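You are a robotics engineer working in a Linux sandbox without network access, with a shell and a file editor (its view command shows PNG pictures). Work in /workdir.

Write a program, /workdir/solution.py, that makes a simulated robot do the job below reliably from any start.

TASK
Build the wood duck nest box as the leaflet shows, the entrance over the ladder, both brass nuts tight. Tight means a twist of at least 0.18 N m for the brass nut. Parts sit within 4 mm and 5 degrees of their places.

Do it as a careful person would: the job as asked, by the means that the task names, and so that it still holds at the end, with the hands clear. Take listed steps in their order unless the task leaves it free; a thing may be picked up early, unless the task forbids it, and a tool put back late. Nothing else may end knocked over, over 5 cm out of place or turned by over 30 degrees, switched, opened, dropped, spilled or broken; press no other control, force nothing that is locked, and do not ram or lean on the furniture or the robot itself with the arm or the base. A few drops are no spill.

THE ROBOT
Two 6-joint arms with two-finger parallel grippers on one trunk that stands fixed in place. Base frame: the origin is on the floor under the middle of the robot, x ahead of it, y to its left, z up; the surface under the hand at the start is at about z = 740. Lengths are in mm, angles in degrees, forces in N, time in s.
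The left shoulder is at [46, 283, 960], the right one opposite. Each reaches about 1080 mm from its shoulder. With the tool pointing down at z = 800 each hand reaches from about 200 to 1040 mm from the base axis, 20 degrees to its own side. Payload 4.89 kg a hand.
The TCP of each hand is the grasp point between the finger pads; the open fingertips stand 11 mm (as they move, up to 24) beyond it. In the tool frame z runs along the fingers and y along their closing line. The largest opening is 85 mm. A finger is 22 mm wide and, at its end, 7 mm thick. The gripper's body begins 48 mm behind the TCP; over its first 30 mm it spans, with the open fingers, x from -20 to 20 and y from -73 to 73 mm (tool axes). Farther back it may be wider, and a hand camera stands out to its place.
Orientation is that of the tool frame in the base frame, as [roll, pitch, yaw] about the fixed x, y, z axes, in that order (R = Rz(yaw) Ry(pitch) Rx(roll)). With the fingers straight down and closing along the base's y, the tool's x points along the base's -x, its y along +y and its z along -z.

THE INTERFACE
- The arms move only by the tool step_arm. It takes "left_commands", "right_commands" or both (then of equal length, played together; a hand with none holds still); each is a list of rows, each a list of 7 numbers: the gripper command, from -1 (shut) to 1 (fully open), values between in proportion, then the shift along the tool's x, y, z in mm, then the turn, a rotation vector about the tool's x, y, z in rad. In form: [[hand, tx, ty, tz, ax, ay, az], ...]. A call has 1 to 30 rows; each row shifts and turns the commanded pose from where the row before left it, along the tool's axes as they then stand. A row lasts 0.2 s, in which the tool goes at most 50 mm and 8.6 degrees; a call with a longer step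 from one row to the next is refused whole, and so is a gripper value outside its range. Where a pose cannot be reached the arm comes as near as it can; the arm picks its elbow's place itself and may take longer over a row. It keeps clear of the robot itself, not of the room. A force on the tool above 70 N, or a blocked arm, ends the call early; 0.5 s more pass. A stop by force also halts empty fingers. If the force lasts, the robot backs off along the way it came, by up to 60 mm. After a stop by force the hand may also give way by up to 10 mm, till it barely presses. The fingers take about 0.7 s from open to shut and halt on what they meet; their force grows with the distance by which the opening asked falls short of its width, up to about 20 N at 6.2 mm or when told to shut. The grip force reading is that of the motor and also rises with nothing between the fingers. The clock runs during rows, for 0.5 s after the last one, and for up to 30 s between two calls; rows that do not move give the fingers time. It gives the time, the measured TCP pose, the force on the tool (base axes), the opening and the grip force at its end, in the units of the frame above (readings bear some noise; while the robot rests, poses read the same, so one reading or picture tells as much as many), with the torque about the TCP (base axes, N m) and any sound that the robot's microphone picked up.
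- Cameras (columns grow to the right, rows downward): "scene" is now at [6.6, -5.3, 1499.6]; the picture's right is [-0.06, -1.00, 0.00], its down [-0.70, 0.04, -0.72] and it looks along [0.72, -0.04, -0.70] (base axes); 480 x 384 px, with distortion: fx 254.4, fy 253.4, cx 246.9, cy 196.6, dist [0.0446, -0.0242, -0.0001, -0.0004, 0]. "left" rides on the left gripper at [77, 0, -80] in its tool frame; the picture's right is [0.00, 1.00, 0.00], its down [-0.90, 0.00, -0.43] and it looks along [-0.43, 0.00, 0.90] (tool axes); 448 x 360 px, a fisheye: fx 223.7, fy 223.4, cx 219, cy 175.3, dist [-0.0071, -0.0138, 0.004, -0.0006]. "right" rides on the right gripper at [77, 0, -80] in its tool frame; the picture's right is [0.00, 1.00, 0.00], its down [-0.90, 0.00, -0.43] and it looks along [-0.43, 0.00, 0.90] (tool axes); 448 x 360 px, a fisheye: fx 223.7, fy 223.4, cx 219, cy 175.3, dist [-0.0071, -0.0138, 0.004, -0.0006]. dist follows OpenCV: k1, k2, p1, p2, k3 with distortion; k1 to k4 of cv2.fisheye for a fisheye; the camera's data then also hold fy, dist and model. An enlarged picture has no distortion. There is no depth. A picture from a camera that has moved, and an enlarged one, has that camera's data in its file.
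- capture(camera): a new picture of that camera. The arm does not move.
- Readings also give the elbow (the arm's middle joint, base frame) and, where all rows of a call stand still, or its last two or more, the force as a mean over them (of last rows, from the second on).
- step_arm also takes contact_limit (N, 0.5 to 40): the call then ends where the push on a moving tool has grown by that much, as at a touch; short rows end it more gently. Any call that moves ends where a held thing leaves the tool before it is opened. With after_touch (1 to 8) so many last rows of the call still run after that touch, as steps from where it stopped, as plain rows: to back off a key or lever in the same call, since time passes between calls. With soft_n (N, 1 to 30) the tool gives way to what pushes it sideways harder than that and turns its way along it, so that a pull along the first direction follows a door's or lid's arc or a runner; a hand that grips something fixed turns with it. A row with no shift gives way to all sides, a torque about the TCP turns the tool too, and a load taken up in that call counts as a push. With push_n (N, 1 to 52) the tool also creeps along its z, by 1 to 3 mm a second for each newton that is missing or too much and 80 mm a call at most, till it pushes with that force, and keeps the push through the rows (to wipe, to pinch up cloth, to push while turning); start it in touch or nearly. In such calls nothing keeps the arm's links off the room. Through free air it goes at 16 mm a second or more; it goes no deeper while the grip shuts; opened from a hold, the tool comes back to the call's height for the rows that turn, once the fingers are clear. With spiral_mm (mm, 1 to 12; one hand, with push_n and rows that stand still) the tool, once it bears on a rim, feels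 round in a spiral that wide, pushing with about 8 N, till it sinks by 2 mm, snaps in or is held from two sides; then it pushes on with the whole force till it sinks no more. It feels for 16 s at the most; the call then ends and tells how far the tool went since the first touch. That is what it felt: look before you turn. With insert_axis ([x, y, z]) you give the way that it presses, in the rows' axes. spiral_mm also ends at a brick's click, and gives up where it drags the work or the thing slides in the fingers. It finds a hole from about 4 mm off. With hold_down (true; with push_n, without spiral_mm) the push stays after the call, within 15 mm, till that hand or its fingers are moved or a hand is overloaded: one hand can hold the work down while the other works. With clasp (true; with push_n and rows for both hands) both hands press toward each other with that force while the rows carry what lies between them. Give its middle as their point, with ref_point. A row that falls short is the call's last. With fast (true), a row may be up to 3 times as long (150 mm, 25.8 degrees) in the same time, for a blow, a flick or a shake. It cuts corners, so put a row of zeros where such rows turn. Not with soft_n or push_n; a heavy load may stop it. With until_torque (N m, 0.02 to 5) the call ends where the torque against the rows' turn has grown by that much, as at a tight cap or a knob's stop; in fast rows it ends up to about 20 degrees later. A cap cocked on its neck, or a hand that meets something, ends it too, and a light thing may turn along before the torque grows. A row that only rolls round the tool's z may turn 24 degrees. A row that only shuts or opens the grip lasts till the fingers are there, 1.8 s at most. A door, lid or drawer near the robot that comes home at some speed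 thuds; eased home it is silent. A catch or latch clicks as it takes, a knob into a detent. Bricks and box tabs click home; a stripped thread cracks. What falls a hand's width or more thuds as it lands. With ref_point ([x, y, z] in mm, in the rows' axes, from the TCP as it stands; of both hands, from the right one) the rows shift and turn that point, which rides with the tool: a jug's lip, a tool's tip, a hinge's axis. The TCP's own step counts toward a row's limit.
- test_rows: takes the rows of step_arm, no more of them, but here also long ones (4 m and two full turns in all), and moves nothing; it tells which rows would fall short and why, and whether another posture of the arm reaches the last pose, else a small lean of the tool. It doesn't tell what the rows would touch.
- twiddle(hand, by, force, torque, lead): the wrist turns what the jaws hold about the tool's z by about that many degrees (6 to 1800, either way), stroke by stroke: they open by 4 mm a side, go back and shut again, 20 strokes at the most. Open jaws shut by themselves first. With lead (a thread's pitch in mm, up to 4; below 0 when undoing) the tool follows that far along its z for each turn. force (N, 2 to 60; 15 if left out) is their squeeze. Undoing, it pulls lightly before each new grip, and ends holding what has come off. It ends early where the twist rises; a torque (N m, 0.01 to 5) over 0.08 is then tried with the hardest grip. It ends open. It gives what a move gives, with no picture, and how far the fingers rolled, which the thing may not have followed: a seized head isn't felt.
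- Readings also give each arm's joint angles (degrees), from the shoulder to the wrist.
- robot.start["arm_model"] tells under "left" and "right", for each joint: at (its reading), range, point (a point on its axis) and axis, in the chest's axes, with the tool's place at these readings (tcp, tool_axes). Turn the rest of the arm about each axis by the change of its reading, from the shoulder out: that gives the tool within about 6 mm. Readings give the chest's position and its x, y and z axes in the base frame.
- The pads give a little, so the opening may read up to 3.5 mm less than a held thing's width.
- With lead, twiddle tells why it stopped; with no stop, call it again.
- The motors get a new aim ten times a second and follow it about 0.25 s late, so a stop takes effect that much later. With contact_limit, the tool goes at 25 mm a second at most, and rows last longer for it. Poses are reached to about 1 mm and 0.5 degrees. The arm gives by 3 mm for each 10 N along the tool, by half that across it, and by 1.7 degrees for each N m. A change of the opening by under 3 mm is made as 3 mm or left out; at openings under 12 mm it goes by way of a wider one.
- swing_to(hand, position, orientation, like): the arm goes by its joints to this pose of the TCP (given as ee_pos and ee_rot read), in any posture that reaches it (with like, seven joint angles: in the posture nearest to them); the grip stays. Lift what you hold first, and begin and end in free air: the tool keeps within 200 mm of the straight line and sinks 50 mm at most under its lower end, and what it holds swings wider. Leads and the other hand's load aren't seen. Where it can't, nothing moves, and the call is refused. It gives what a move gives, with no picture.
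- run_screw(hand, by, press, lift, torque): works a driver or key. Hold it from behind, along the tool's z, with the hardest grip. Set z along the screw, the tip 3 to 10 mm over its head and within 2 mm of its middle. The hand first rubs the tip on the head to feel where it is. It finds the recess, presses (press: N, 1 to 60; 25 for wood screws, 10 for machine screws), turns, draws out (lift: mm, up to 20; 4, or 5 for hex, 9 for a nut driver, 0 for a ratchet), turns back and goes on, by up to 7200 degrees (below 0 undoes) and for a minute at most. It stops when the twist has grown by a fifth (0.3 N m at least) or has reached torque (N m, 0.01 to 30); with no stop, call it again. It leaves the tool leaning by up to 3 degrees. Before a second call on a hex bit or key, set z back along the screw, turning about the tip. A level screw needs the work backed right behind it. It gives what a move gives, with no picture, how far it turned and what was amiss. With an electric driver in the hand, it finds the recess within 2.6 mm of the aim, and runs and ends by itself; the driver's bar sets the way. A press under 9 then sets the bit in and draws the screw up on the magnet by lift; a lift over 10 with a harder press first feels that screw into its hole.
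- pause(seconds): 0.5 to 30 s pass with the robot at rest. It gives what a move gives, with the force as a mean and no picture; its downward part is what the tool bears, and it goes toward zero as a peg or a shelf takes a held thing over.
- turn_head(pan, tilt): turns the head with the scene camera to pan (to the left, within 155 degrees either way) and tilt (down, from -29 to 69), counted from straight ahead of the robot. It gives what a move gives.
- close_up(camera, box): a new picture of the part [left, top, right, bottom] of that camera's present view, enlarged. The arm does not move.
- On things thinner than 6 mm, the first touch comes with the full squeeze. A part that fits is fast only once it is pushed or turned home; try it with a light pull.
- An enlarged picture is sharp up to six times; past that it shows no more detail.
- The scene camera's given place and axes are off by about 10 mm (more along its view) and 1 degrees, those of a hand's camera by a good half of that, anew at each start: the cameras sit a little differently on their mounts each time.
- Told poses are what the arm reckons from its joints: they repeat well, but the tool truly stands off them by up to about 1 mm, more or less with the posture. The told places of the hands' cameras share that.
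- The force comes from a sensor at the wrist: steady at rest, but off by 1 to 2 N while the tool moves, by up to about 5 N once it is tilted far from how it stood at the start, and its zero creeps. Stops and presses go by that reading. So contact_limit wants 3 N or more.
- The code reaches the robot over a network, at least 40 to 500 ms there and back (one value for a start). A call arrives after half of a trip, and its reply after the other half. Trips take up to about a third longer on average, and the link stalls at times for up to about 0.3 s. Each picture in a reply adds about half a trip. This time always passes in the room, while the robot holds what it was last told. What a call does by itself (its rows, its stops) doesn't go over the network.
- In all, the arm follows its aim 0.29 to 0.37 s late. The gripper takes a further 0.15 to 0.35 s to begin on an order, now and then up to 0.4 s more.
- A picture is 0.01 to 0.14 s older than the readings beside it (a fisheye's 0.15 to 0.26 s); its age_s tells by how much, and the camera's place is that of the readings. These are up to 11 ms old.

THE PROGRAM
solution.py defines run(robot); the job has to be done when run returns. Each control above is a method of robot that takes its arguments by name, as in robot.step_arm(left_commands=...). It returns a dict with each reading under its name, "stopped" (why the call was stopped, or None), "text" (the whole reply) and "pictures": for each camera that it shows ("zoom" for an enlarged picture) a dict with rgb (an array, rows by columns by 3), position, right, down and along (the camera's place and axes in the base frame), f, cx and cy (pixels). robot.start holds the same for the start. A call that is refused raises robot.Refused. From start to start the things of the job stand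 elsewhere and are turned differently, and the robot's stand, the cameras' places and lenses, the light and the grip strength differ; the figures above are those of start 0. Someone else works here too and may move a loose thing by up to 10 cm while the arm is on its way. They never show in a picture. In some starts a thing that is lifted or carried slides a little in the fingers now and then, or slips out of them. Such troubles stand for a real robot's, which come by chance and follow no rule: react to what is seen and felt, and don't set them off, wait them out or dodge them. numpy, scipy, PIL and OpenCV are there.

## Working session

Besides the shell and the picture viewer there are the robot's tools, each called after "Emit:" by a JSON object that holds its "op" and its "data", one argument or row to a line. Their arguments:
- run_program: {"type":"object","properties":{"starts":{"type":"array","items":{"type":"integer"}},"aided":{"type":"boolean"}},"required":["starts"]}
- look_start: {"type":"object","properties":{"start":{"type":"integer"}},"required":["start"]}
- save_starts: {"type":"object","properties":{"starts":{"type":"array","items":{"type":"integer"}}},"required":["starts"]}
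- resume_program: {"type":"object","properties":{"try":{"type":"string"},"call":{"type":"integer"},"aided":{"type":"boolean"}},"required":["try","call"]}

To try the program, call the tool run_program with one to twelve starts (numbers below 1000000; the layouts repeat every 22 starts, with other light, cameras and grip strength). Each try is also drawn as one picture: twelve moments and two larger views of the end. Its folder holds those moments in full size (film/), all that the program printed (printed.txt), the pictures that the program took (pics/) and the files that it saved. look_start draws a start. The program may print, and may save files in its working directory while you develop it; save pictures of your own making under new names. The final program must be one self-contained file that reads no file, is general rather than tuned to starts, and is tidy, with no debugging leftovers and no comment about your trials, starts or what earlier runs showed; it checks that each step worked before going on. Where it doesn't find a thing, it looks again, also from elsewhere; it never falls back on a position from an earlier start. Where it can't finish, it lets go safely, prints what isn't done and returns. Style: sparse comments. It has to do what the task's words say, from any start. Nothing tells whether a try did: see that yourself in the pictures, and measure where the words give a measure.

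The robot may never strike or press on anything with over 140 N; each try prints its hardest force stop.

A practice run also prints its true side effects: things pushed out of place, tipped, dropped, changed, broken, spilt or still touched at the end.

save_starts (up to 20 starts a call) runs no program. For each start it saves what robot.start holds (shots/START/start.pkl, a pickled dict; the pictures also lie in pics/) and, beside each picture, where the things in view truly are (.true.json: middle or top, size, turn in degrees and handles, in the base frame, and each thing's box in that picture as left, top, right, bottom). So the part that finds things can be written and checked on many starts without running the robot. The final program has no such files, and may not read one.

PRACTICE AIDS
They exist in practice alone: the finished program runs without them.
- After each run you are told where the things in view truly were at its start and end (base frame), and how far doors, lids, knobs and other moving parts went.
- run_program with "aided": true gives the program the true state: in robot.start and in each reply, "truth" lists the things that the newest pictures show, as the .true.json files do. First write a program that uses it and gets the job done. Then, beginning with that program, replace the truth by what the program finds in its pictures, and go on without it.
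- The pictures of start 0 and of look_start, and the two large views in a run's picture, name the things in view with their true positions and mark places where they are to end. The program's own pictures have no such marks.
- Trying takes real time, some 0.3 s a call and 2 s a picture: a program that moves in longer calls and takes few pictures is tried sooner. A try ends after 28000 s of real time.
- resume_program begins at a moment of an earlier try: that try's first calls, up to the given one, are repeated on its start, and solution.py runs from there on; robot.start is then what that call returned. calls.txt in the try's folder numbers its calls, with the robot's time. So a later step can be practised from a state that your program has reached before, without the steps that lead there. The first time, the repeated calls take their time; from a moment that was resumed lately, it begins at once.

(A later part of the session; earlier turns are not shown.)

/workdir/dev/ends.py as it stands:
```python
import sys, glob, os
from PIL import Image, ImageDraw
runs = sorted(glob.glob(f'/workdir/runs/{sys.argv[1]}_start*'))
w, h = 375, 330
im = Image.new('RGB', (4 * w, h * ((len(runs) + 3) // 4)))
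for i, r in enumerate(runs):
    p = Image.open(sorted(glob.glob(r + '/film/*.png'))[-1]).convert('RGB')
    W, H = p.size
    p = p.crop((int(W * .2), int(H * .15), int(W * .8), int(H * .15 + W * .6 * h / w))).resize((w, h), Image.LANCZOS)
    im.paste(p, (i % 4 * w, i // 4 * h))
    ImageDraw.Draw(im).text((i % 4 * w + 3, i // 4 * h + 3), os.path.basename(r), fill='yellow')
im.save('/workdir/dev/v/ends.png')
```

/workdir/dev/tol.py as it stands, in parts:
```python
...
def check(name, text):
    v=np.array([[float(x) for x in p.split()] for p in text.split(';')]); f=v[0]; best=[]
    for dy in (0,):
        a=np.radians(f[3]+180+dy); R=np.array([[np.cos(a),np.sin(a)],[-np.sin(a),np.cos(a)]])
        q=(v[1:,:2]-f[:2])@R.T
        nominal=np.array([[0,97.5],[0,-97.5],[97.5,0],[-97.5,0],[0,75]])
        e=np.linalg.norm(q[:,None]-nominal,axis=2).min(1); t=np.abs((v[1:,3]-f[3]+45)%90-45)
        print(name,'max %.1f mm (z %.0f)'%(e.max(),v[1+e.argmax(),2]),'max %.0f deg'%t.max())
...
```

Emit:
{"op": "run_program", "data": {
  "starts": [189,190,191,192,193,194,195,196,197,198,199,200]
}}

```text
start 189: the program ran to its end; ended at 1140 s after 386 calls; force stops 0; side effects: none; picture: runs/034_start189/film.png
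truly, at the start (base frame, mm): nest box floor middle [891.0, 46.0, 777.0], turned -108.0 degrees; wall board middle [740.0, 297.0, 804.0], turned 0.0 degrees; wall board middle [740.0, -197.0, 804.0], turned 0.0 degrees; wall board middle [740.0, 341.0, 804.0], turned 0.0 degrees; wall board middle [740.0, -241.0, 804.0], turned 0.0 degrees; wall board middle [740.0, 385.0, 804.0], turned 0.0 degrees; wall board middle [740.0, -285.0, 804.0], turned 0.0 degrees; wall board middle [740.0, 429.0, 804.0], turned 0.0 degrees; wall board middle [740.0, -329.0, 804.0], turned 0.0 degrees; entrance board middle [740.0, 253.0, 804.0], turned 0.0 degrees; wall board middle [740.0, -153.0, 804.0], turned 0.0 degrees; wall board middle [740.0, 473.0, 804.0], turned 0.0 degrees; wall board middle [740.0, -373.0, 804.0], turned 0.0 degrees; top board middle [740.0, 517.0, 795.0], turned 0.0 degrees; top board middle [740.0, -417.0, 795.0], turned 0.0 degrees; duckling ladder middle [668.0, 40.0, 749.0], turned -14.0 degrees
truly, at the end (base frame, mm): nest box floor middle [684.0, 30.0, 777.0], turned 180.0 degrees; wall board middle [686.0, 128.0, 814.0], turned -1.0 degrees; wall board middle [587.0, 31.0, 869.0], turned 89.0 degrees; wall board middle [782.0, 30.0, 869.0], turned 90.0 degrees; wall board middle [683.0, -67.0, 924.0], turned -1.0 degrees; wall board middle [685.0, 128.0, 924.0], turned -1.0 degrees; wall board middle [587.0, 31.0, 979.0], turned 89.0 degrees; wall board middle [782.0, 29.0, 979.0], turned -91.0 degrees; wall board middle [683.0, -68.0, 1034.0], turned -1.0 degrees; entrance board middle [685.0, 128.0, 1034.0], turned -1.0 degrees; wall board middle [684.0, -68.0, 814.0], turned 0.0 degrees; wall board middle [782.0, 29.0, 1089.0], turned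 -91.0 degrees; wall board middle [587.0, 32.0, 1089.0], turned 89.0 degrees; top board middle [686.0, 128.0, 1135.0], turned -1.0 degrees; top board middle [683.0, -67.0, 1135.0], turned -1.0 degrees; duckling ladder middle [685.0, 105.0, 859.0], turned 0.0 degrees
the nut slipped out of the left hand: trying again
the wall board slipped out of the right hand: trying again
the top board slid down in the right hand: trying again
the batten slipped out of the right hand: trying again
The nest box is built and both nuts are tight.

start 190: the program ran to its end; ended at 1335 s after 409 calls; force stops 0; side effects: none; picture: runs/034_start190/film.png
truly, at the start (base frame, mm): nest box floor middle [991.0, -16.0, 777.0], turned 169.0 degrees; wall board middle [740.0, 247.0, 804.0], turned 0.0 degrees; wall board middle [740.0, -247.0, 804.0], turned 0.0 degrees; wall board middle [740.0, 291.0, 804.0], turned 0.0 degrees; wall board middle [740.0, -291.0, 804.0], turned 0.0 degrees; wall board middle [740.0, 335.0, 804.0], turned 0.0 degrees; wall board middle [740.0, -335.0, 804.0], turned 0.0 degrees; wall board middle [740.0, 379.0, 804.0], turned 0.0 degrees; wall board middle [740.0, -379.0, 804.0], turned 0.0 degrees; entrance board middle [740.0, 203.0, 804.0], turned 0.0 degrees; wall board middle [740.0, -203.0, 804.0], turned 0.0 degrees; wall board middle [740.0, 423.0, 804.0], turned 0.0 degrees; wall board middle [740.0, -423.0, 804.0], turned 0.0 degrees; top board middle [740.0, 467.0, 795.0], turned 0.0 degrees; top board middle [740.0, -467.0, 795.0], turned 0.0 degrees; duckling ladder middle [700.0, 24.0, 749.0], turned -10.0 degrees
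truly, at the end (base frame, mm): nest box floor middle [686.0, -2.0, 777.0], turned 178.0 degrees; wall board middle [689.0, 96.0, 814.0], turned -2.0 degrees; wall board middle [589.0, 2.0, 869.0], turned 88.0 degrees; wall board middle [784.0, -4.0, 869.0], turned 88.0 degrees; wall board middle [684.0, -98.0, 924.0], turned -2.0 degrees; wall board middle [689.0, 96.0, 924.0], turned -2.0 degrees; wall board middle [589.0, 2.0, 979.0], turned 89.0 degrees; wall board middle [785.0, -4.0, 979.0], turned -91.0 degrees; wall board middle [685.0, -98.0, 1034.0], turned -2.0 degrees; entrance board middle [689.0, 97.0, 1034.0], turned -2.0 degrees; wall board middle [683.0, -99.0, 814.0], turned -2.0 degrees; wall board middle [785.0, -4.0, 1089.0], turned -91.0 degrees; wall board middle [590.0, 3.0, 1089.0], turned 89.0 degrees; top board middle [691.0, 97.0, 1135.0], turned -2.0 degrees; top board middle [685.0, -98.0, 1135.0], turned -2.0 degrees; duckling ladder middle [689.0, 74.0, 859.0], turned -2.0 degrees
the wall board slipped out of the right hand: trying again
the wall board is not where it was: trying again
the wall board slipped out of the left hand: trying again
the entrance board slipped out of the left hand: trying again
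the nut slipped out of the left hand: trying again
The nest box is built and both nuts are tight.

start 191: the program ran to its end; ended at 1044 s after 322 calls; force stops 0; side effects: none; picture: runs/034_start191/film.png
truly, at the start (base frame, mm): nest box floor middle [916.0, 7.0, 777.0], turned 13.0 degrees; wall board middle [740.0, 247.0, 804.0], turned 0.0 degrees; wall board middle [740.0, -247.0, 804.0], turned 0.0 degrees; wall board middle [740.0, 291.0, 804.0], turned 0.0 degrees; wall board middle [740.0, -291.0, 804.0], turned 0.0 degrees; wall board middle [740.0, 335.0, 804.0], turned 0.0 degrees; wall board middle [740.0, -335.0, 804.0], turned 0.0 degrees; wall board middle [740.0, 379.0, 804.0], turned 0.0 degrees; wall board middle [740.0, -379.0, 804.0], turned 0.0 degrees; entrance board middle [740.0, 203.0, 804.0], turned 0.0 degrees; wall board middle [740.0, -203.0, 804.0], turned 0.0 degrees; wall board middle [740.0, 423.0, 804.0], turned 0.0 degrees; wall board middle [740.0, -423.0, 804.0], turned 0.0 degrees; top board middle [740.0, 467.0, 795.0], turned 0.0 degrees; top board middle [740.0, -467.0, 795.0], turned 0.0 degrees; duckling ladder middle [702.0, -9.0, 749.0], turned 1.0 degrees
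truly, at the end (base frame, mm): nest box floor middle [684.0, -1.0, 777.0], turned 180.0 degrees; wall board middle [685.0, 97.0, 814.0], turned -1.0 degrees; wall board middle [782.0, -2.0, 869.0], turned 90.0 degrees; wall board middle [587.0, 0.0, 869.0], turned 89.0 degrees; wall board middle [684.0, -98.0, 924.0], turned 0.0 degrees; wall board middle [685.0, 97.0, 924.0], turned -1.0 degrees; wall board middle [782.0, -1.0, 979.0], turned 90.0 degrees; wall board middle [587.0, 1.0, 979.0], turned -90.0 degrees; wall board middle [684.0, -97.0, 1034.0], turned -1.0 degrees; entrance board middle [684.0, 98.0, 1034.0], turned -1.0 degrees; wall board middle [684.0, -98.0, 814.0], turned 0.0 degrees; wall board middle [587.0, 2.0, 1089.0], turned -90.0 degrees; wall board middle [781.0, 0.0, 1089.0], turned 90.0 degrees; top board middle [685.0, 99.0, 1135.0], turned -1.0 degrees; top board middle [684.0, -96.0, 1135.0], turned -1.0 degrees; duckling ladder middle [685.0, 74.0, 859.0], turned 179.0 degrees
The nest box is built and both nuts are tight.

start 192: the program ran to its end; ended at 1063 s after 324 calls; force stops 0; side effects: none; picture: runs/034_start192/film.png
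truly, at the start (base frame, mm): nest box floor middle [982.0, 118.0, 777.0], turned -85.0 degrees; wall board middle [740.0, 397.0, 804.0], turned 0.0 degrees; wall board middle [740.0, -97.0, 804.0], turned 0.0 degrees; wall board middle [740.0, 441.0, 804.0], turned 0.0 degrees; wall board middle [740.0, -141.0, 804.0], turned 0.0 degrees; wall board middle [740.0, 485.0, 804.0], turned 0.0 degrees; wall board middle [740.0, -185.0, 804.0], turned 0.0 degrees; wall board middle [740.0, 529.0, 804.0], turned 0.0 degrees; wall board middle [740.0, -229.0, 804.0], turned 0.0 degrees; entrance board middle [740.0, 353.0, 804.0], turned 0.0 degrees; wall board middle [740.0, -53.0, 804.0], turned 0.0 degrees; wall board middle [740.0, 573.0, 804.0], turned 0.0 degrees; wall board middle [740.0, -273.0, 804.0], turned 0.0 degrees; top board middle [740.0, 617.0, 795.0], turned 0.0 degrees; top board middle [740.0, -317.0, 795.0], turned 0.0 degrees; duckling ladder middle [685.0, 222.0, 749.0], turned -5.0 degrees
truly, at the end (base frame, mm): nest box floor middle [679.0, 116.0, 777.0], turned -180.0 degrees; wall board middle [680.0, 214.0, 814.0], turned 0.0 degrees; wall board middle [583.0, 116.0, 869.0], turned 90.0 degrees; wall board middle [778.0, 116.0, 869.0], turned 90.0 degrees; wall board middle [680.0, 18.0, 924.0], turned 0.0 degrees; wall board middle [680.0, 213.0, 924.0], turned 0.0 degrees; wall board middle [583.0, 116.0, 979.0], turned 90.0 degrees; wall board middle [778.0, 115.0, 979.0], turned -90.0 degrees; wall board middle [680.0, 17.0, 1034.0], turned 0.0 degrees; entrance board middle [681.0, 213.0, 1034.0], turned 0.0 degrees; wall board middle [680.0, 18.0, 814.0], turned 0.0 degrees; wall board middle [779.0, 114.0, 1089.0], turned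 -90.0 degrees; wall board middle [583.0, 116.0, 1089.0], turned 90.0 degrees; top board middle [681.0, 213.0, 1135.0], turned 0.0 degrees; top board middle [681.0, 18.0, 1135.0], turned 0.0 degrees; duckling ladder middle [679.0, 191.0, 859.0], turned 0.0 degrees
The nest box is built and both nuts are tight.

start 193: the program ran to its end; ended at 1459 s after 475 calls; force stops 0; side effects: none; picture: runs/034_start193/film.png
truly, at the start (base frame, mm): nest box floor middle [861.0, 89.0, 777.0], turned -178.0 degrees; wall board middle [740.0, 297.0, 804.0], turned 0.0 degrees; wall board middle [740.0, -197.0, 804.0], turned 0.0 degrees; wall board middle [740.0, 341.0, 804.0], turned 0.0 degrees; wall board middle [740.0, -241.0, 804.0], turned 0.0 degrees; wall board middle [740.0, 385.0, 804.0], turned 0.0 degrees; wall board middle [740.0, -285.0, 804.0], turned 0.0 degrees; wall board middle [740.0, 429.0, 804.0], turned 0.0 degrees; wall board middle [740.0, -329.0, 804.0], turned 0.0 degrees; entrance board middle [740.0, 253.0, 804.0], turned 0.0 degrees; wall board middle [740.0, -153.0, 804.0], turned 0.0 degrees; wall board middle [740.0, 473.0, 804.0], turned 0.0 degrees; wall board middle [740.0, -373.0, 804.0], turned 0.0 degrees; top board middle [740.0, 517.0, 795.0], turned 0.0 degrees; top board middle [740.0, -417.0, 795.0], turned 0.0 degrees; duckling ladder middle [662.0, 16.0, 749.0], turned -1.0 degrees
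truly, at the end (base frame, mm): nest box floor middle [682.0, 30.0, 777.0], turned -180.0 degrees; wall board middle [682.0, 128.0, 814.0], turned 0.0 degrees; wall board middle [584.0, 31.0, 869.0], turned 90.0 degrees; wall board middle [779.0, 32.0, 869.0], turned 90.0 degrees; wall board middle [681.0, -66.0, 924.0], turned 0.0 degrees; wall board middle [681.0, 129.0, 924.0], turned 0.0 degrees; wall board middle [584.0, 32.0, 979.0], turned 90.0 degrees; wall board middle [779.0, 31.0, 979.0], turned -90.0 degrees; wall board middle [682.0, -66.0, 1034.0], turned 0.0 degrees; entrance board middle [682.0, 129.0, 1034.0], turned 0.0 degrees; wall board middle [682.0, -67.0, 814.0], turned 0.0 degrees; wall board middle [779.0, 32.0, 1089.0], turned -90.0 degrees; wall board middle [584.0, 33.0, 1089.0], turned 90.0 degrees; top board middle [682.0, 130.0, 1135.0], turned -1.0 degrees; top board middle [681.0, -65.0, 1135.0], turned -1.0 degrees; duckling ladder middle [682.0, 106.0, 859.0], turned -180.0 degrees
the nut slipped out of the left hand: trying again
the wall board slipped out of the right hand: trying again
the wall board slipped out of the right hand: trying again
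the roof half slipped out of the left hand: trying again
the nut slipped out of the left hand: trying again
the nut slipped out of the right hand: trying again
the nut slipped out of the left hand: trying again
The nest box is built and both nuts are tight.

start 194: the program ran to its end; ended at 1141 s after 342 calls; force stops 0; side effects: none; picture: runs/034_start194/film.png
truly, at the start (base frame, mm): nest box floor middle [859.0, -59.0, 777.0], turned 9.0 degrees; wall board middle [740.0, 197.0, 804.0], turned 0.0 degrees; wall board middle [740.0, -297.0, 804.0], turned 0.0 degrees; wall board middle [740.0, 241.0, 804.0], turned 0.0 degrees; wall board middle [740.0, -341.0, 804.0], turned 0.0 degrees; wall board middle [740.0, 285.0, 804.0], turned 0.0 degrees; wall board middle [740.0, -385.0, 804.0], turned 0.0 degrees; wall board middle [740.0, 329.0, 804.0], turned 0.0 degrees; wall board middle [740.0, -429.0, 804.0], turned 0.0 degrees; entrance board middle [740.0, 153.0, 804.0], turned 0.0 degrees; wall board middle [740.0, -253.0, 804.0], turned 0.0 degrees; wall board middle [740.0, 373.0, 804.0], turned 0.0 degrees; wall board middle [740.0, -473.0, 804.0], turned 0.0 degrees; top board middle [740.0, 417.0, 795.0], turned 0.0 degrees; top board middle [740.0, -517.0, 795.0], turned 0.0 degrees; duckling ladder middle [636.0, -41.0, 749.0], turned 0.0 degrees
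truly, at the end (base frame, mm): nest box floor middle [687.0, -51.0, 777.0], turned 180.0 degrees; wall board middle [687.0, 47.0, 814.0], turned 0.0 degrees; wall board middle [785.0, -51.0, 869.0], turned 90.0 degrees; wall board middle [590.0, -50.0, 869.0], turned 90.0 degrees; wall board middle [687.0, -148.0, 924.0], turned 0.0 degrees; wall board middle [688.0, 47.0, 924.0], turned 0.0 degrees; wall board middle [786.0, -51.0, 979.0], turned 90.0 degrees; wall board middle [590.0, -50.0, 979.0], turned -90.0 degrees; wall board middle [688.0, -148.0, 1034.0], turned 0.0 degrees; entrance board middle [688.0, 47.0, 1034.0], turned 0.0 degrees; wall board middle [687.0, -148.0, 814.0], turned 0.0 degrees; wall board middle [590.0, -51.0, 1089.0], turned -90.0 degrees; wall board middle [785.0, -50.0, 1089.0], turned 90.0 degrees; top board middle [687.0, 47.0, 1135.0], turned 0.0 degrees; top board middle [688.0, -148.0, 1135.0], turned 0.0 degrees; duckling ladder middle [687.0, 24.0, 859.0], turned 180.0 degrees
The nest box is built and both nuts are tight.

start 195: the program ran to its end; ended at 1069 s after 320 calls; force stops 0; side effects: none; picture: runs/034_start195/film.png
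truly, at the start (base frame, mm): nest box floor middle [856.0, 10.0, 777.0], turned -95.0 degrees; wall board middle [740.0, 247.0, 804.0], turned 0.0 degrees; wall board middle [740.0, -247.0, 804.0], turned 0.0 degrees; wall board middle [740.0, 291.0, 804.0], turned 0.0 degrees; wall board middle [740.0, -291.0, 804.0], turned 0.0 degrees; wall board middle [740.0, 335.0, 804.0], turned 0.0 degrees; wall board middle [740.0, -335.0, 804.0], turned 0.0 degrees; wall board middle [740.0, 379.0, 804.0], turned 0.0 degrees; wall board middle [740.0, -379.0, 804.0], turned 0.0 degrees; entrance board middle [740.0, 203.0, 804.0], turned 0.0 degrees; wall board middle [740.0, -203.0, 804.0], turned 0.0 degrees; wall board middle [740.0, 423.0, 804.0], turned 0.0 degrees; wall board middle [740.0, -423.0, 804.0], turned 0.0 degrees; top board middle [740.0, 467.0, 795.0], turned 0.0 degrees; top board middle [740.0, -467.0, 795.0], turned 0.0 degrees; duckling ladder middle [665.0, 16.0, 749.0], turned -9.0 degrees
truly, at the end (base frame, mm): nest box floor middle [684.0, 3.0, 777.0], turned -180.0 degrees; wall board middle [684.0, 101.0, 814.0], turned 0.0 degrees; wall board middle [586.0, 3.0, 869.0], turned 90.0 degrees; wall board middle [781.0, 3.0, 869.0], turned 90.0 degrees; wall board middle [683.0, -95.0, 924.0], turned 0.0 degrees; wall board middle [684.0, 101.0, 924.0], turned 0.0 degrees; wall board middle [586.0, 3.0, 979.0], turned 90.0 degrees; wall board middle [781.0, 3.0, 979.0], turned -90.0 degrees; wall board middle [683.0, -94.0, 1034.0], turned 0.0 degrees; entrance board middle [684.0, 100.0, 1034.0], turned 0.0 degrees; wall board middle [684.0, -94.0, 814.0], turned 0.0 degrees; wall board middle [781.0, 3.0, 1089.0], turned -90.0 degrees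; wall board middle [586.0, 4.0, 1089.0], turned 90.0 degrees; top board middle [683.0, 100.0, 1135.0], turned -1.0 degrees; top board middle [683.0, -94.0, 1135.0], turned -1.0 degrees; duckling ladder middle [683.0, 79.0, 859.0], turned 0.0 degrees
The nest box is built and both nuts are tight.

start 196: the program ran to its end; ended at 1117 s after 361 calls; force stops 0; side effects: none; picture: runs/034_start196/film.png
truly, at the start (base frame, mm): nest box floor middle [1039.0, 27.0, 777.0], turned 173.0 degrees; wall board middle [740.0, 347.0, 804.0], turned 0.0 degrees; wall board middle [740.0, -147.0, 804.0], turned 0.0 degrees; wall board middle [740.0, 391.0, 804.0], turned 0.0 degrees; wall board middle [740.0, -191.0, 804.0], turned 0.0 degrees; wall board middle [740.0, 435.0, 804.0], turned 0.0 degrees; wall board middle [740.0, -235.0, 804.0], turned 0.0 degrees; wall board middle [740.0, 479.0, 804.0], turned 0.0 degrees; wall board middle [740.0, -279.0, 804.0], turned 0.0 degrees; entrance board middle [740.0, 303.0, 804.0], turned 0.0 degrees; wall board middle [740.0, -103.0, 804.0], turned 0.0 degrees; wall board middle [740.0, 523.0, 804.0], turned 0.0 degrees; wall board middle [740.0, -323.0, 804.0], turned 0.0 degrees; top board middle [740.0, 567.0, 795.0], turned 0.0 degrees; top board middle [740.0, -367.0, 795.0], turned 0.0 degrees; duckling ladder middle [723.0, 37.0, 749.0], turned -14.0 degrees
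truly, at the end (base frame, mm): nest box floor middle [683.0, 63.0, 777.0], turned -180.0 degrees; wall board middle [683.0, 160.0, 814.0], turned 0.0 degrees; wall board middle [587.0, 63.0, 869.0], turned 90.0 degrees; wall board middle [782.0, 64.0, 869.0], turned 90.0 degrees; wall board middle [685.0, -35.0, 924.0], turned 0.0 degrees; wall board middle [684.0, 161.0, 924.0], turned 0.0 degrees; wall board middle [587.0, 62.0, 979.0], turned 90.0 degrees; wall board middle [782.0, 64.0, 979.0], turned -90.0 degrees; wall board middle [686.0, -35.0, 1034.0], turned 1.0 degrees; entrance board middle [683.0, 160.0, 1034.0], turned 0.0 degrees; wall board middle [684.0, -34.0, 814.0], turned 0.0 degrees; wall board middle [782.0, 63.0, 1089.0], turned -89.0 degrees; wall board middle [587.0, 62.0, 1089.0], turned 91.0 degrees; top board middle [683.0, 160.0, 1135.0], turned 0.0 degrees; top board middle [687.0, -35.0, 1135.0], turned 0.0 degrees; duckling ladder middle [683.0, 139.0, 859.0], turned 0.0 degrees
the right hand missed the floor: trying again
The nest box is built and both nuts are tight.

start 197: the program ran to its end; ended at 1416 s after 429 calls; force stops 0; side effects: none; picture: runs/034_start197/film.png
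truly, at the start (base frame, mm): nest box floor middle [840.0, 61.0, 777.0], turned -95.0 degrees; wall board middle [740.0, 297.0, 804.0], turned 0.0 degrees; wall board middle [740.0, -197.0, 804.0], turned 0.0 degrees; wall board middle [740.0, 341.0, 804.0], turned 0.0 degrees; wall board middle [740.0, -241.0, 804.0], turned 0.0 degrees; wall board middle [740.0, 385.0, 804.0], turned 0.0 degrees; wall board middle [740.0, -285.0, 804.0], turned 0.0 degrees; wall board middle [740.0, 429.0, 804.0], turned 0.0 degrees; wall board middle [740.0, -329.0, 804.0], turned 0.0 degrees; entrance board middle [740.0, 253.0, 804.0], turned 0.0 degrees; wall board middle [740.0, -153.0, 804.0], turned 0.0 degrees; wall board middle [740.0, 473.0, 804.0], turned 0.0 degrees; wall board middle [740.0, -373.0, 804.0], turned 0.0 degrees; top board middle [740.0, 517.0, 795.0], turned 0.0 degrees; top board middle [740.0, -417.0, 795.0], turned 0.0 degrees; duckling ladder middle [625.0, 41.0, 749.0], turned -3.0 degrees
truly, at the end (base frame, mm): nest box floor middle [684.0, 32.0, 777.0], turned -179.0 degrees; wall board middle [683.0, 129.0, 814.0], turned 1.0 degrees; wall board middle [586.0, 30.0, 869.0], turned 90.0 degrees; wall board middle [782.0, 32.0, 869.0], turned 91.0 degrees; wall board middle [684.0, -67.0, 924.0], turned 1.0 degrees; wall board middle [683.0, 128.0, 924.0], turned -179.0 degrees; wall board middle [585.0, 30.0, 979.0], turned 91.0 degrees; wall board middle [781.0, 32.0, 979.0], turned -89.0 degrees; wall board middle [684.0, -67.0, 1034.0], turned 0.0 degrees; entrance board middle [682.0, 128.0, 1034.0], turned 0.0 degrees; wall board middle [685.0, -66.0, 814.0], turned 0.0 degrees; wall board middle [780.0, 31.0, 1089.0], turned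 -89.0 degrees; wall board middle [585.0, 31.0, 1089.0], turned 91.0 degrees; top board middle [681.0, 128.0, 1135.0], turned 0.0 degrees; top board middle [684.0, -67.0, 1135.0], turned 0.0 degrees; duckling ladder middle [684.0, 106.0, 859.0], turned 1.0 degrees
the wall board slipped out of the right hand: trying again
the wall board slipped out of the left hand: trying again
the wall board slipped out of the left hand: trying again
the top board slipped out of the left hand: trying again
the top board slipped out of the left hand: trying again
The nest box is built and both nuts are tight.

start 198: the program ran to its end; ended at 1049 s after 343 calls; force stops 0; side effects: none; picture: runs/034_start198/film.png
truly, at the start (base frame, mm): nest box floor middle [805.0, -7.0, 777.0], turned -90.0 degrees; wall board middle [740.0, 247.0, 804.0], turned 0.0 degrees; wall board middle [740.0, -247.0, 804.0], turned 0.0 degrees; wall board middle [740.0, 291.0, 804.0], turned 0.0 degrees; wall board middle [740.0, -291.0, 804.0], turned 0.0 degrees; wall board middle [740.0, 335.0, 804.0], turned 0.0 degrees; wall board middle [740.0, -335.0, 804.0], turned 0.0 degrees; wall board middle [740.0, 379.0, 804.0], turned 0.0 degrees; wall board middle [740.0, -379.0, 804.0], turned 0.0 degrees; entrance board middle [740.0, 203.0, 804.0], turned 0.0 degrees; wall board middle [740.0, -203.0, 804.0], turned 0.0 degrees; wall board middle [740.0, 423.0, 804.0], turned 0.0 degrees; wall board middle [740.0, -423.0, 804.0], turned 0.0 degrees; top board middle [740.0, 467.0, 795.0], turned 0.0 degrees; top board middle [740.0, -467.0, 795.0], turned 0.0 degrees; duckling ladder middle [619.0, 17.0, 749.0], turned -5.0 degrees
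truly, at the end (base frame, mm): nest box floor middle [681.0, -2.0, 777.0], turned -179.0 degrees; wall board middle [679.0, 96.0, 814.0], turned 1.0 degrees; wall board middle [584.0, -3.0, 869.0], turned 91.0 degrees; wall board middle [778.0, -1.0, 869.0], turned 91.0 degrees; wall board middle [682.0, -100.0, 924.0], turned 1.0 degrees; wall board middle [679.0, 95.0, 924.0], turned 1.0 degrees; wall board middle [583.0, -3.0, 979.0], turned 91.0 degrees; wall board middle [778.0, -1.0, 979.0], turned -89.0 degrees; wall board middle [682.0, -100.0, 1034.0], turned 1.0 degrees; entrance board middle [678.0, 96.0, 1034.0], turned 1.0 degrees; wall board middle [682.0, -99.0, 814.0], turned 1.0 degrees; wall board middle [778.0, 0.0, 1089.0], turned -89.0 degrees; wall board middle [583.0, -4.0, 1089.0], turned 91.0 degrees; top board middle [677.0, 96.0, 1135.0], turned 1.0 degrees; top board middle [683.0, -100.0, 1135.0], turned 1.0 degrees; duckling ladder middle [681.0, 73.0, 859.0], turned 1.0 degrees
the wall board slipped out of the left hand: trying again
The nest box is built and both nuts are tight.

start 199: the program ran to its end; ended at 1109 s after 357 calls; force stops 0; side effects: none; picture: runs/034_start199/film.png
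truly, at the start (base frame, mm): nest box floor middle [902.0, 45.0, 777.0], turned -88.0 degrees; wall board middle [740.0, 247.0, 804.0], turned 0.0 degrees; wall board middle [740.0, -247.0, 804.0], turned 0.0 degrees; wall board middle [740.0, 291.0, 804.0], turned 0.0 degrees; wall board middle [740.0, -291.0, 804.0], turned 0.0 degrees; wall board middle [740.0, 335.0, 804.0], turned 0.0 degrees; wall board middle [740.0, -335.0, 804.0], turned 0.0 degrees; wall board middle [740.0, 379.0, 804.0], turned 0.0 degrees; wall board middle [740.0, -379.0, 804.0], turned 0.0 degrees; entrance board middle [740.0, 203.0, 804.0], turned 0.0 degrees; wall board middle [740.0, -203.0, 804.0], turned 0.0 degrees; wall board middle [740.0, 423.0, 804.0], turned 0.0 degrees; wall board middle [740.0, -423.0, 804.0], turned 0.0 degrees; top board middle [740.0, 467.0, 795.0], turned 0.0 degrees; top board middle [740.0, -467.0, 795.0], turned 0.0 degrees; duckling ladder middle [670.0, -9.0, 749.0], turned 1.0 degrees
truly, at the end (base frame, mm): nest box floor middle [684.0, -2.0, 777.0], turned -179.0 degrees; wall board middle [683.0, 96.0, 814.0], turned 1.0 degrees; wall board middle [781.0, 0.0, 869.0], turned 91.0 degrees; wall board middle [586.0, -2.0, 869.0], turned 91.0 degrees; wall board middle [685.0, -98.0, 924.0], turned 1.0 degrees; wall board middle [683.0, 96.0, 924.0], turned 1.0 degrees; wall board middle [781.0, 0.0, 979.0], turned 91.0 degrees; wall board middle [586.0, -3.0, 979.0], turned -89.0 degrees; wall board middle [684.0, -99.0, 1034.0], turned 1.0 degrees; entrance board middle [682.0, 96.0, 1034.0], turned 1.0 degrees; wall board middle [685.0, -99.0, 814.0], turned 1.0 degrees; wall board middle [586.0, -3.0, 1089.0], turned -90.0 degrees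; wall board middle [781.0, -1.0, 1089.0], turned 90.0 degrees; top board middle [684.0, 95.0, 1135.0], turned 0.0 degrees; top board middle [684.0, -100.0, 1135.0], turned 0.0 degrees; duckling ladder middle [683.0, 74.0, 859.0], turned 1.0 degrees
the wall board slipped out of the right hand: trying again
the top board slipped out of the right hand: trying again
the roof half slipped out of the left hand: trying again
The nest box is built and both nuts are tight.

start 200: the program ran to its end; ended at 1180 s after 377 calls; force stops 0; side effects: none; picture: runs/034_start200/film.png
truly, at the start (base frame, mm): nest box floor middle [836.0, 93.0, 777.0], turned -87.0 degrees; wall board middle [740.0, 347.0, 804.0], turned 0.0 degrees; wall board middle [740.0, -147.0, 804.0], turned 0.0 degrees; wall board middle [740.0, 391.0, 804.0], turned 0.0 degrees; wall board middle [740.0, -191.0, 804.0], turned 0.0 degrees; wall board middle [740.0, 435.0, 804.0], turned 0.0 degrees; wall board middle [740.0, -235.0, 804.0], turned 0.0 degrees; wall board middle [740.0, 479.0, 804.0], turned 0.0 degrees; wall board middle [740.0, -279.0, 804.0], turned 0.0 degrees; entrance board middle [740.0, 303.0, 804.0], turned 0.0 degrees; wall board middle [740.0, -103.0, 804.0], turned 0.0 degrees; wall board middle [740.0, 523.0, 804.0], turned 0.0 degrees; wall board middle [740.0, -323.0, 804.0], turned 0.0 degrees; top board middle [740.0, 567.0, 795.0], turned 0.0 degrees; top board middle [740.0, -367.0, 795.0], turned 0.0 degrees; duckling ladder middle [630.0, 126.0, 749.0], turned 6.0 degrees
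truly, at the end (base frame, mm): nest box floor middle [680.0, 65.0, 777.0], turned 180.0 degrees; wall board middle [681.0, 162.0, 814.0], turned 0.0 degrees; wall board middle [582.0, 66.0, 869.0], turned 90.0 degrees; wall board middle [777.0, 65.0, 869.0], turned 90.0 degrees; wall board middle [679.0, -33.0, 924.0], turned 0.0 degrees; wall board middle [680.0, 162.0, 924.0], turned 0.0 degrees; wall board middle [582.0, 65.0, 979.0], turned 90.0 degrees; wall board middle [777.0, 65.0, 979.0], turned -90.0 degrees; wall board middle [679.0, -33.0, 1034.0], turned 0.0 degrees; entrance board middle [680.0, 162.0, 1034.0], turned 0.0 degrees; wall board middle [680.0, -32.0, 814.0], turned 0.0 degrees; wall board middle [777.0, 63.0, 1089.0], turned -90.0 degrees; wall board middle [582.0, 64.0, 1089.0], turned 90.0 degrees; top board middle [680.0, 161.0, 1135.0], turned 0.0 degrees; top board middle [680.0, -34.0, 1135.0], turned 0.0 degrees; duckling ladder middle [681.0, 141.0, 859.0], turned -1.0 degrees
the wall board slipped out of the left hand: trying again
the nut slipped out of the right hand: trying again
the nut is not where it was: trying again
The nest box is built and both nuts are tight.
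```

```bash
cd /workdir && cp solution.py final_v4.py && python dev/ends.py 034 && cd dev && cat > tol34.py <<'E'
from tol import check
D={189:'684 30 777 180;686 128 814 -1;587 31 869 89;782 30 869 90;683 -67 924 -1;685 128 924 -1;587 31 979 89;782 29 979 -91;683 -68 1034 -1;685 128 1034 -1;684 -68 814 0;782 29 1089 -91;587 32 1089 89;686 128 1135 -1;683 -67 1135 -1;685 105 859 0',
190:'686 -2 777 178;689 96 814 -2;589 2 869 88;784 -4 869 88;684 -98 924 -2;689 96 924 -2;589 2 979 89;785 -4 979 -91;685 -98 1034 -2;689 97 1034 -2;683 -99 814 -2;785 -4 1089 -91;590 3 1089 89;691 97 1135 -2;685 -98 1135 -2;689 74 859 -2',
191:'684 -1 777 180;685 97 814 -1;782 -2 869 90;587 0 869 89;684 -98 924 0;685 97 924 -1;782 -1 979 90;587 1 979 -90;684 -97 1034 -1;684 98 1034 -1;684 -98 814 0;587 2 1089 -90;781 0 1089 90;685 99 1135 -1;684 -96 1135 -1;685 74 859 179',
192:'679 116 777 -180;680 214 814 0;583 116 869 90;778 116 869 90;680 18 924 0;680 213 924 0;583 116 979 90;778 115 979 -90;680 17 1034 0;681 213 1034 0;680 18 814 0;779 114 1089 -90;583 116 1089 90;681 213 1135 0;681 18 1135 0;679 191 859 0',
193:'682 30 777 -180;682 128 814 0;584 31 869 90;779 32 869 90;681 -66 924 0;681 129 924 0;584 32 979 90;779 31 979 -90;682 -66 1034 0;682 129 1034 0;682 -67 814 0;779 32 1089 -90;584 33 1089 90;682 130 1135 -1;681 -65 1135 -1;682 106 859 -180',
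194:'687 -51 777 180;687 47 814 0;785 -51 869 90;590 -50 869 90;687 -148 924 0;688 47 924 0;786 -51 979 90;590 -50 979 -90;688 -148 1034 0;688 47 1034 0;687 -148 814 0;590 -51 1089 -90;785 -50 1089 90;687 47 1135 0;688 -148 1135 0;687 24 859 180',
195:'684 3 777 -180;684 101 814 0;586 3 869 90;781 3 869 90;683 -95 924 0;684 101 924 0;586 3 979 90;781 3 979 -90;683 -94 1034 0;684 100 1034 0;684 -94 814 0;781 3 1089 -90;586 4 1089 90;683 100 1135 -1;683 -94 1135 -1;683 79 859 0',
196:'683 63 777 -180;683 160 814 0;587 63 869 90;782 64 869 90;685 -35 924 0;684 161 924 0;587 62 979 90;782 64 979 -90;686 -35 1034 1;683 160 1034 0;684 -34 814 0;782 63 1089 -89;587 62 1089 91;683 160 1135 0;687 -35 1135 0;683 139 859 0',
197:'684 32 777 -179;683 129 814 1;586 30 869 90;782 32 869 91;684 -67 924 1;683 128 924 -179;585 30 979 91;781 32 979 -89;684 -67 1034 0;682 128 1034 0;685 -66 814 0;780 31 1089 -89;585 31 1089 91;681 128 1135 0;684 -67 1135 0;684 106 859 1',
198:'681 -2 777 -179;679 96 814 1;584 -3 869 91;778 -1 869 91;682 -100 924 1;679 95 924 1;583 -3 979 91;778 -1 979 -89;682 -100 1034 1;678 96 1034 1;682 -99 814 1;778 0 1089 -89;583 -4 1089 91;677 96 1135 1;683 -100 1135 1;681 73 859 1',
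199:'684 -2 777 -179;683 96 814 1;781 0 869 91;586 -2 869 91;685 -98 924 1;683 96 924 1;781 0 979 91;586 -3 979 -89;684 -99 1034 1;682 96 1034 1;685 -99 814 1;586 -3 1089 -90;781 -1 1089 90;684 95 1135 0;684 -100 1135 0;683 74 859 1',
200:'680 65 777 180;681 162 814 0;582 66 869 90;777 65 869 90;679 -33 924 0;680 162 924 0;582 65 979 90;777 65 979 -90;679 -33 1034 0;680 162 1034 0;680 -32 814 0;777 63 1089 -90;582 64 1089 90;680 161 1135 0;680 -34 1135 0;681 141 859 -1'}
for k in D: check(k,D[k])
E
python tol34.py; ls ../runs/034_start196
```

```text
189 max 2.1 mm (z 814) max 1 deg
190 max 2.8 mm (z 1034) max 1 deg
191 max 3.0 mm (z 1089) max 1 deg
192 max 3.2 mm (z 1089) max 0 deg
193 max 3.0 mm (z 1089) max 1 deg
194 max 1.5 mm (z 979) max 0 deg
195 max 1.4 mm (z 859) max 1 deg
196 max 4.0 mm (z 1135) max 1 deg
197 max 3.1 mm (z 1089) max 1 deg
198 max 2.4 mm (z 1135) max 0 deg
199 max 1.8 mm (z 869) max 1 deg
200 max 2.1 mm (z 1089) max 1 deg
calls.txt
film
film.png
pics
printed.txt
solution.py
```

View /workdir/dev/v/ends.png

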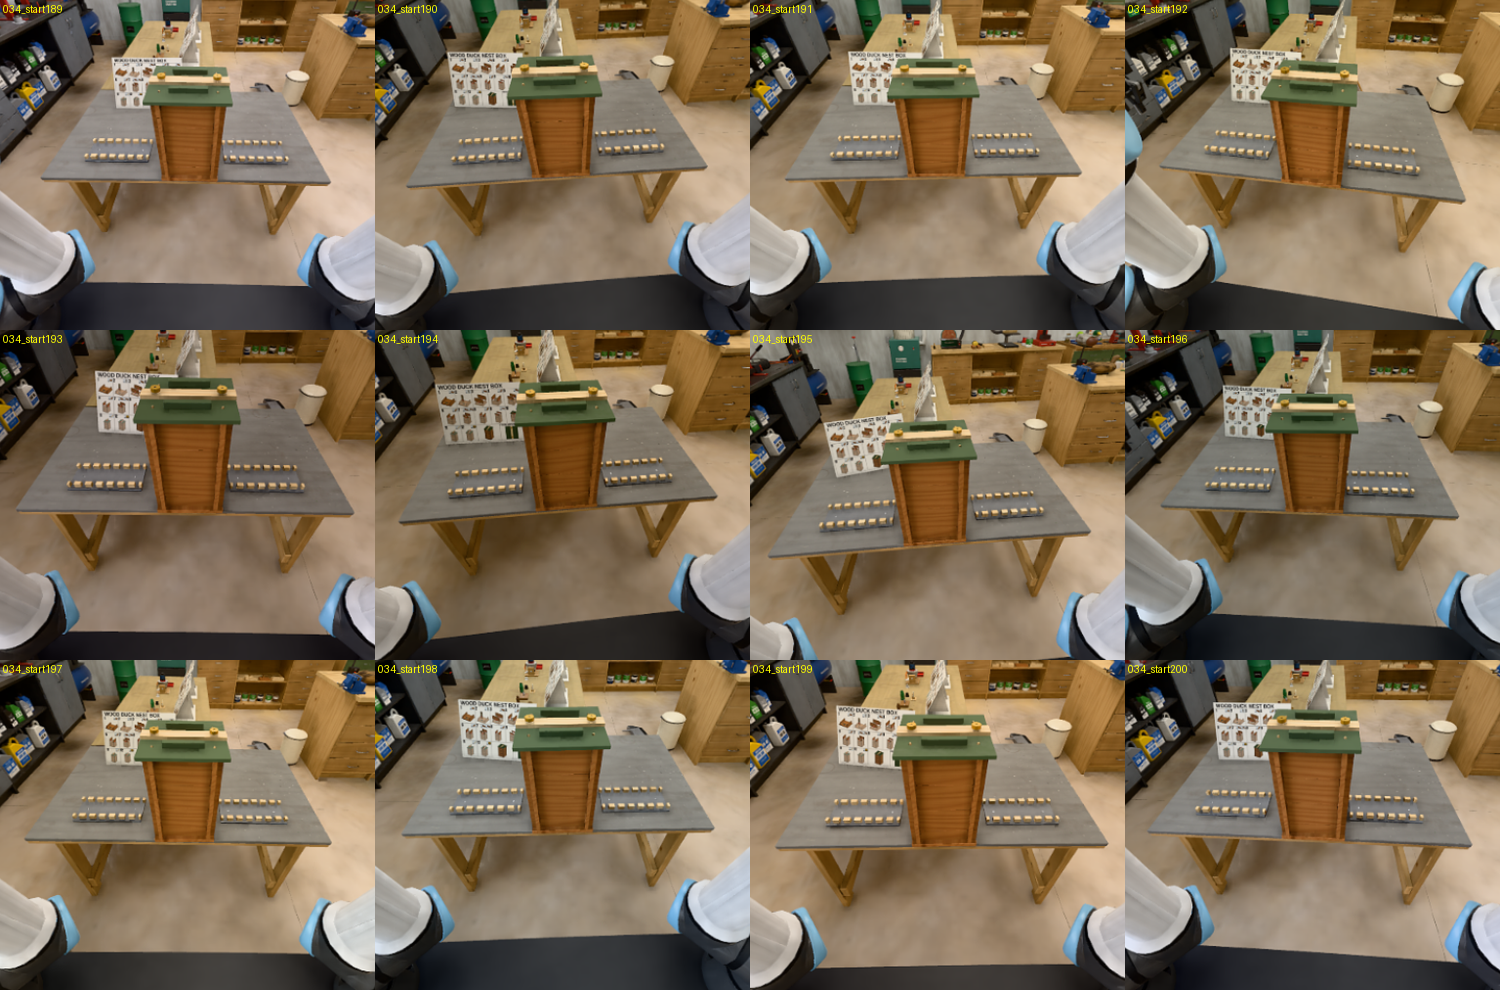

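```bash
cd /workdir/dev && cat fitlog.py | head -30; grep -n "^HOVER\|^WALL\|^PLATE\|^HEIGHT\|^RIDGE\|^TABLE\|HOVER =" ../src/*.py; grep -n "class Kind" -B2 -A28 ../src/b_shapes.py | head -80; grep -n "^BOARD\|^TOP_BOARD\|^ENTRANCE\|^FLOOR" -A3 ../src/b_shapes.py
```

```text
from lib import *
import io, zlib, __main__
OLD={'WALL_BOARD':BOARD.shape,'ENTRANCE':ENTRANCE.shape,'TOP_BOARD':TOP_BOARD.shape}
class U(pickle.Unpickler):
    old=False
    def persistent_load(s,n): return None if n=='ROBOT' else OLD[n] if s.old and n in OLD else globals().get(n)
    def find_class(s,m,n): return globals()[n] if n in ('Shape','Body','Camera','View','Arm','Job','Plan','Boxes','Kind','Grips') else super().find_class(m,n)
def loads(b,old=False):
    u=U(io.BytesIO(zlib.decompress(b))); u.old=old; return u.load()
def fits(run):
    out=[]
    with open(f'/workdir/runs/{run}/fits.pkl','rb') as f:
        while True:
            try: n,b=pickle.load(f)
            except EOFError: return out
            out.append((n,*loads(b,run<'018')))
def truths(run):
    T={}
    with open(f'/workdir/runs/{run}/log.pkl','rb') as f:
        n=0
        while True:
            try: name,kw,res=pickle.load(f)
            except EOFError: return T
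            T[n]=res.get('truth') or []; n+=1
def mend(bodies):
    for b in bodies:
        for k in (BOARD,ENTRANCE,TOP_BOARD):
            if b.name==k.name: b.kind=k
../src/a_geometry.py:19:TABLE = 740.0
../src/b_shapes.py:6:WALL, NOTCH, CHAMFER = 97.5, 9.0, 3.0
../src/b_shapes.py:7:PLATE, SOCKET = 19.0, 75.0
../src/b_shapes.py:10:RIDGE = PLATE + 3.5 * HEIGHT
../src/g_grips.py:8:HOVER = 55.0
../src/g_grips.py:69:WALL_GRIPS = pinches(BOARD.shape, THICK, 30, HEIGHT - 29, steps(66, 11), steps(42, 7), marks=both_ends(106, HEIGHT))
120:BOARD = Kind("wall board", board(HEIGHT, True, True), "cedar", (125, 7.5), 20, 180, HEIGHT / 2)
121:ENTRANCE = BOARD._replace(name="entrance board", shape=BOARD.shape + together(
122-    ellipse(50, 38.5, y, 28).at(shift(z=55) @ rot("x", 90)) for y in (-7.5, 7.5)))
123:TOP_BOARD = BOARD._replace(name="top board", middle=None, shape=(
124-    board(HEIGHT / 2, True, False) + pair(peg(4, 2.5, 55, 73), DOWEL) + peg(3, 2, 55, 55 + STUD)))
125:FLOOR = Kind("floor", block(125, 125, 0, PLATE)
126-             + pair(board(HEIGHT / 2, False, True).at(flat(0, 0, PLATE, 90)), WALL)
127-             + tube(31.8, 11.8, 6.2, PLATE, 44).at(shift(y=SOCKET)),
128-             "cedar", (125, 125), 25, 360)
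```

```bash
cd /workdir/dev && cat ../src/b_shapes.py | sed -n 1,175p
```

```text
# ---------------------------------------------------------------- shapes of the kit and the gripper

LENGTH, THICK, HEIGHT = 250.0, 15.0, 110.0
WALL, NOTCH, CHAMFER = 97.5, 9.0, 3.0
PLATE, SOCKET = 19.0, 75.0
DOWEL, STUD = 68.0, 37.0
PITCH, RACK_BASE, RACK_SIDE = 44.0, 9.0, 335.0
RIDGE = PLATE + 3.5 * HEIGHT
FOOT = shift(0, SOCKET, PLATE)
ON_END = frame(np.array([[0.0, 1, 0], [0, 0, 1], [1, 0, 0]])) @ shift(100, 0, -9)


class Shape:
    """Edges to look for in pictures, and boxes (poses, half sizes) that hide things and can be run into."""

    def __init__(self, edges=(), poses=(), halves=()):
        self.edges = np.array(edges, float).reshape(-1, 2, 3)
        self.poses = np.array(poses, float).reshape(-1, 4, 4)
        self.halves = np.array(halves, float).reshape(-1, 3)

    def __add__(self, other):
        return Shape(np.r_[self.edges, other.edges], np.r_[self.poses, other.poses], np.r_[self.halves, other.halves])

    def at(self, M):
        return Shape(apply(M, self.edges), M @ self.poses, self.halves)


def together(shapes):
    return sum(shapes, Shape())


def loop(points):
    return Shape([(points[i - 1], points[i]) for i in range(len(points))])


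def rectangle(x, y, z):
    return loop([(-x, -y, z), (x, -y, z), (x, y, z), (-x, y, z)])


def ellipse(rx, ry, z, n):
    t = np.arange(n) * 2 * np.pi / n
    grow = 2 / (1 + math.cos(np.pi / n))
    return loop(np.c_[grow * rx * np.cos(t), grow * ry * np.sin(t), np.full(n, z)])


def cuboid(low, high):
    return Shape((), shift(*np.add(low, high) / 2), np.subtract(high, low) / 2)


def solid(x, y, z0, z1):
    return cuboid((-x, -y, z0), (x, y, z1))


def block(x, y, z0, z1):
    posts = [((a, b, z0), (a, b, z1)) for a in (-x, x) for b in (-y, y)]
    return rectangle(x, y, z0) + rectangle(x, y, z1) + Shape(posts) + solid(x, y, z0, z1)


def cylinder(r, z0, z1):
    return together(solid(0.97 * r, 0.26 * r, z0, z1).at(rot("z", a)) for a in range(0, 180, 30))


def disc(r, z0, z1):
    return ellipse(r, r, z0, 16) + ellipse(r, r, z1, 16) + cylinder(r, z0, z1)


def pair(shape, x):
    return shape.at(shift(-x)) + shape.at(shift(x))


def tube(x, y, wall, z0, z1):
    ends, sides = (pair(solid(wall / 2, b, z0, z1), a - wall / 2) for a, b in ((x, y), (y, x)))
    return Shape(block(x, y, z0, z1).edges) + rectangle(x - wall, y - wall, z1) + ends + sides.at(rot("z", 90))


def board(height, below, above):
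    end, t, deep = LENGTH / 2, THICK / 2, HEIGHT / 4
    a, b = WALL - NOTCH, WALL + NOTCH

    def rim(z, inward, notched):
        if not notched:
            return [(end, z)]
        c, d = z + inward * CHAMFER, z + inward * deep
        return [(a - CHAMFER, z), (a, c), (a, d), (b, d), (b, c), (b + CHAMFER, z), (end, z)]

    half = rim(0, 1, below) + rim(height, -1, above)[::-1]
    outline = half + [(-x, z) for x, z in half[::-1]]
    faces = together(loop([(x, y, z) for x, z in outline]) for y in (-t, t))
    across = Shape([((x, -t, z), (x, t, z)) for x, z in outline if abs(x) in (a, b, end)])
    return (faces + across + solid(a, t, 0, height) + solid(end, t, deep * below, height - deep * above)
            + pair(solid((end - b) / 2, t, 0, height), (end + b) / 2))


def peg(r, top, z0, z1):
    return ellipse(top, top, z1, 8) + solid(r, r, z0, z1 - 1.5)


def fingertip(gap):
    """How far the fingertips stand beyond the TCP."""
    return math.sqrt(57.5 ** 2 - (gap / 2 - 5.7) ** 2) - 33


def fingers_shape(gap):
    g, tip = gap / 2, fingertip(gap)
    finger = (cuboid((-11.5, g, tip - 40), (11.5, g + 8, tip)) + cuboid((-14, g, tip - 50), (14, g + 14, tip - 10))
              + cuboid((-15, g, tip - 64), (15, g + 31, tip - 35)) + cuboid((-20, g, tip - 70), (20, g + 12, tip - 40))
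              + cuboid((-15, g, -65), (15, min(g + 42, 74), tip - 56)))
    return finger + finger.at(rot("z", 180)) + solid(20, max(g + 31, 62), -85, -48)


HAND_BODY = (solid(21, 44, -95, -48) + solid(38, 38, -140, -88) + cuboid((-58, -18, -108), (-30, 18, -66))
             + cuboid((58, -17, -106), (96, 17, -70)) + cuboid((36, -7, -120), (62, 7, -95)))
RACK = solid(76, 153, 0, RACK_BASE) + pair(solid(9.5, 153, 0, 29.5), 55)

# half: the outline's half sides; level: the height it shows at; period: the turn that leaves it alike (0: any);
# middle: the height of its middle if it is alike upside down
Kind = collections.namedtuple("Kind", "name shape colour half level period middle", defaults=[None])
BOARD = Kind("wall board", board(HEIGHT, True, True), "cedar", (125, 7.5), 20, 180, HEIGHT / 2)
ENTRANCE = BOARD._replace(name="entrance board", shape=BOARD.shape + together(
    ellipse(50, 38.5, y, 28).at(shift(z=55) @ rot("x", 90)) for y in (-7.5, 7.5)))
TOP_BOARD = BOARD._replace(name="top board", middle=None, shape=(
    board(HEIGHT / 2, True, False) + pair(peg(4, 2.5, 55, 73), DOWEL) + peg(3, 2, 55, 55 + STUD)))
FLOOR = Kind("floor", block(125, 125, 0, PLATE)
             + pair(board(HEIGHT / 2, False, True).at(flat(0, 0, PLATE, 90)), WALL)
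             + tube(31.8, 11.8, 6.2, PLATE, 44).at(shift(y=SOCKET)),
             "cedar", (125, 125), 25, 360)
LADDER = Kind("ladder", block(100, 25, 4, 14)
              + together(block(4, 25, z, z + 4).at(shift(23.1 * k - 52.2)) for k in range(7) for z in (0, 14)),
              "pale", (100, 25), 12, 360, 9)
STANDING = LADDER.shape.at(ON_END)
ROOF = Kind("roof half", block(140, 64, 0, 12) + block(64.5, 10, 12, 31) + pair(ellipse(4.6, 4.6, 12, 10), WALL),
            "green", (140, 64), 8, 180)
BATTEN = Kind("batten", block(140, 22.1, 0, 12) + together(pair(ellipse(3.6, 3.6, z, 10), WALL) for z in (0, 12)),
              "pale", (140, 22), 9, 180, 6)
NUT = Kind("nut", disc(14, 4, 15) + disc(7.3, 0, 4) + together(ellipse(3.2, 3.2, z, 8) for z in (0, 15)),
           "brass", (14, 14), 10, 0)
KNURL = together(Shape([((14, 0, 5), (14, 0, 14))]).at(rot("z", turn)) for turn in range(0, 360, 15))


def slot(side, k):
    """Where the k-th board from the middle of the table stands in its rack."""
    return shift(0, side * (k - 3) * PITCH, RACK_BASE)


def full_rack(side):
    return RACK + together((BOARD if k < 6 else TOP_BOARD).shape.at(slot(side, k)) for k in range(7))


def either_side_up(kind):
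    return [np.eye(4)] + ([shift(z=2 * kind.middle) @ rot("x", 180)] if kind.middle else [])


def tipped(kind):
    """How a board lies on either face, or a nut on its rim."""
    middle = np.ptp(kind.shape.edges[..., 2]) / 2
    return [shift(z=kind.half[1]) @ rot("x", turn) @ flat(0, 0, -middle, spin)
            for turn in (90, -90) for spin in ([0] if kind.period else range(0, 180, 30))]


class Body:
    def __init__(self, name, shape, pose, kind=None):
        self.name, self.shape, self.pose, self.kind = name, shape, pose, kind

    @classmethod
    def of(cls, kind, pose):
        return cls(kind.name, kind.shape, pose, kind)

    def at(self, pose):
        return Body(self.name, self.shape, pose, self.kind)

    @property
    def centre(self):
        """The middle of its outline, in its own axes."""
```

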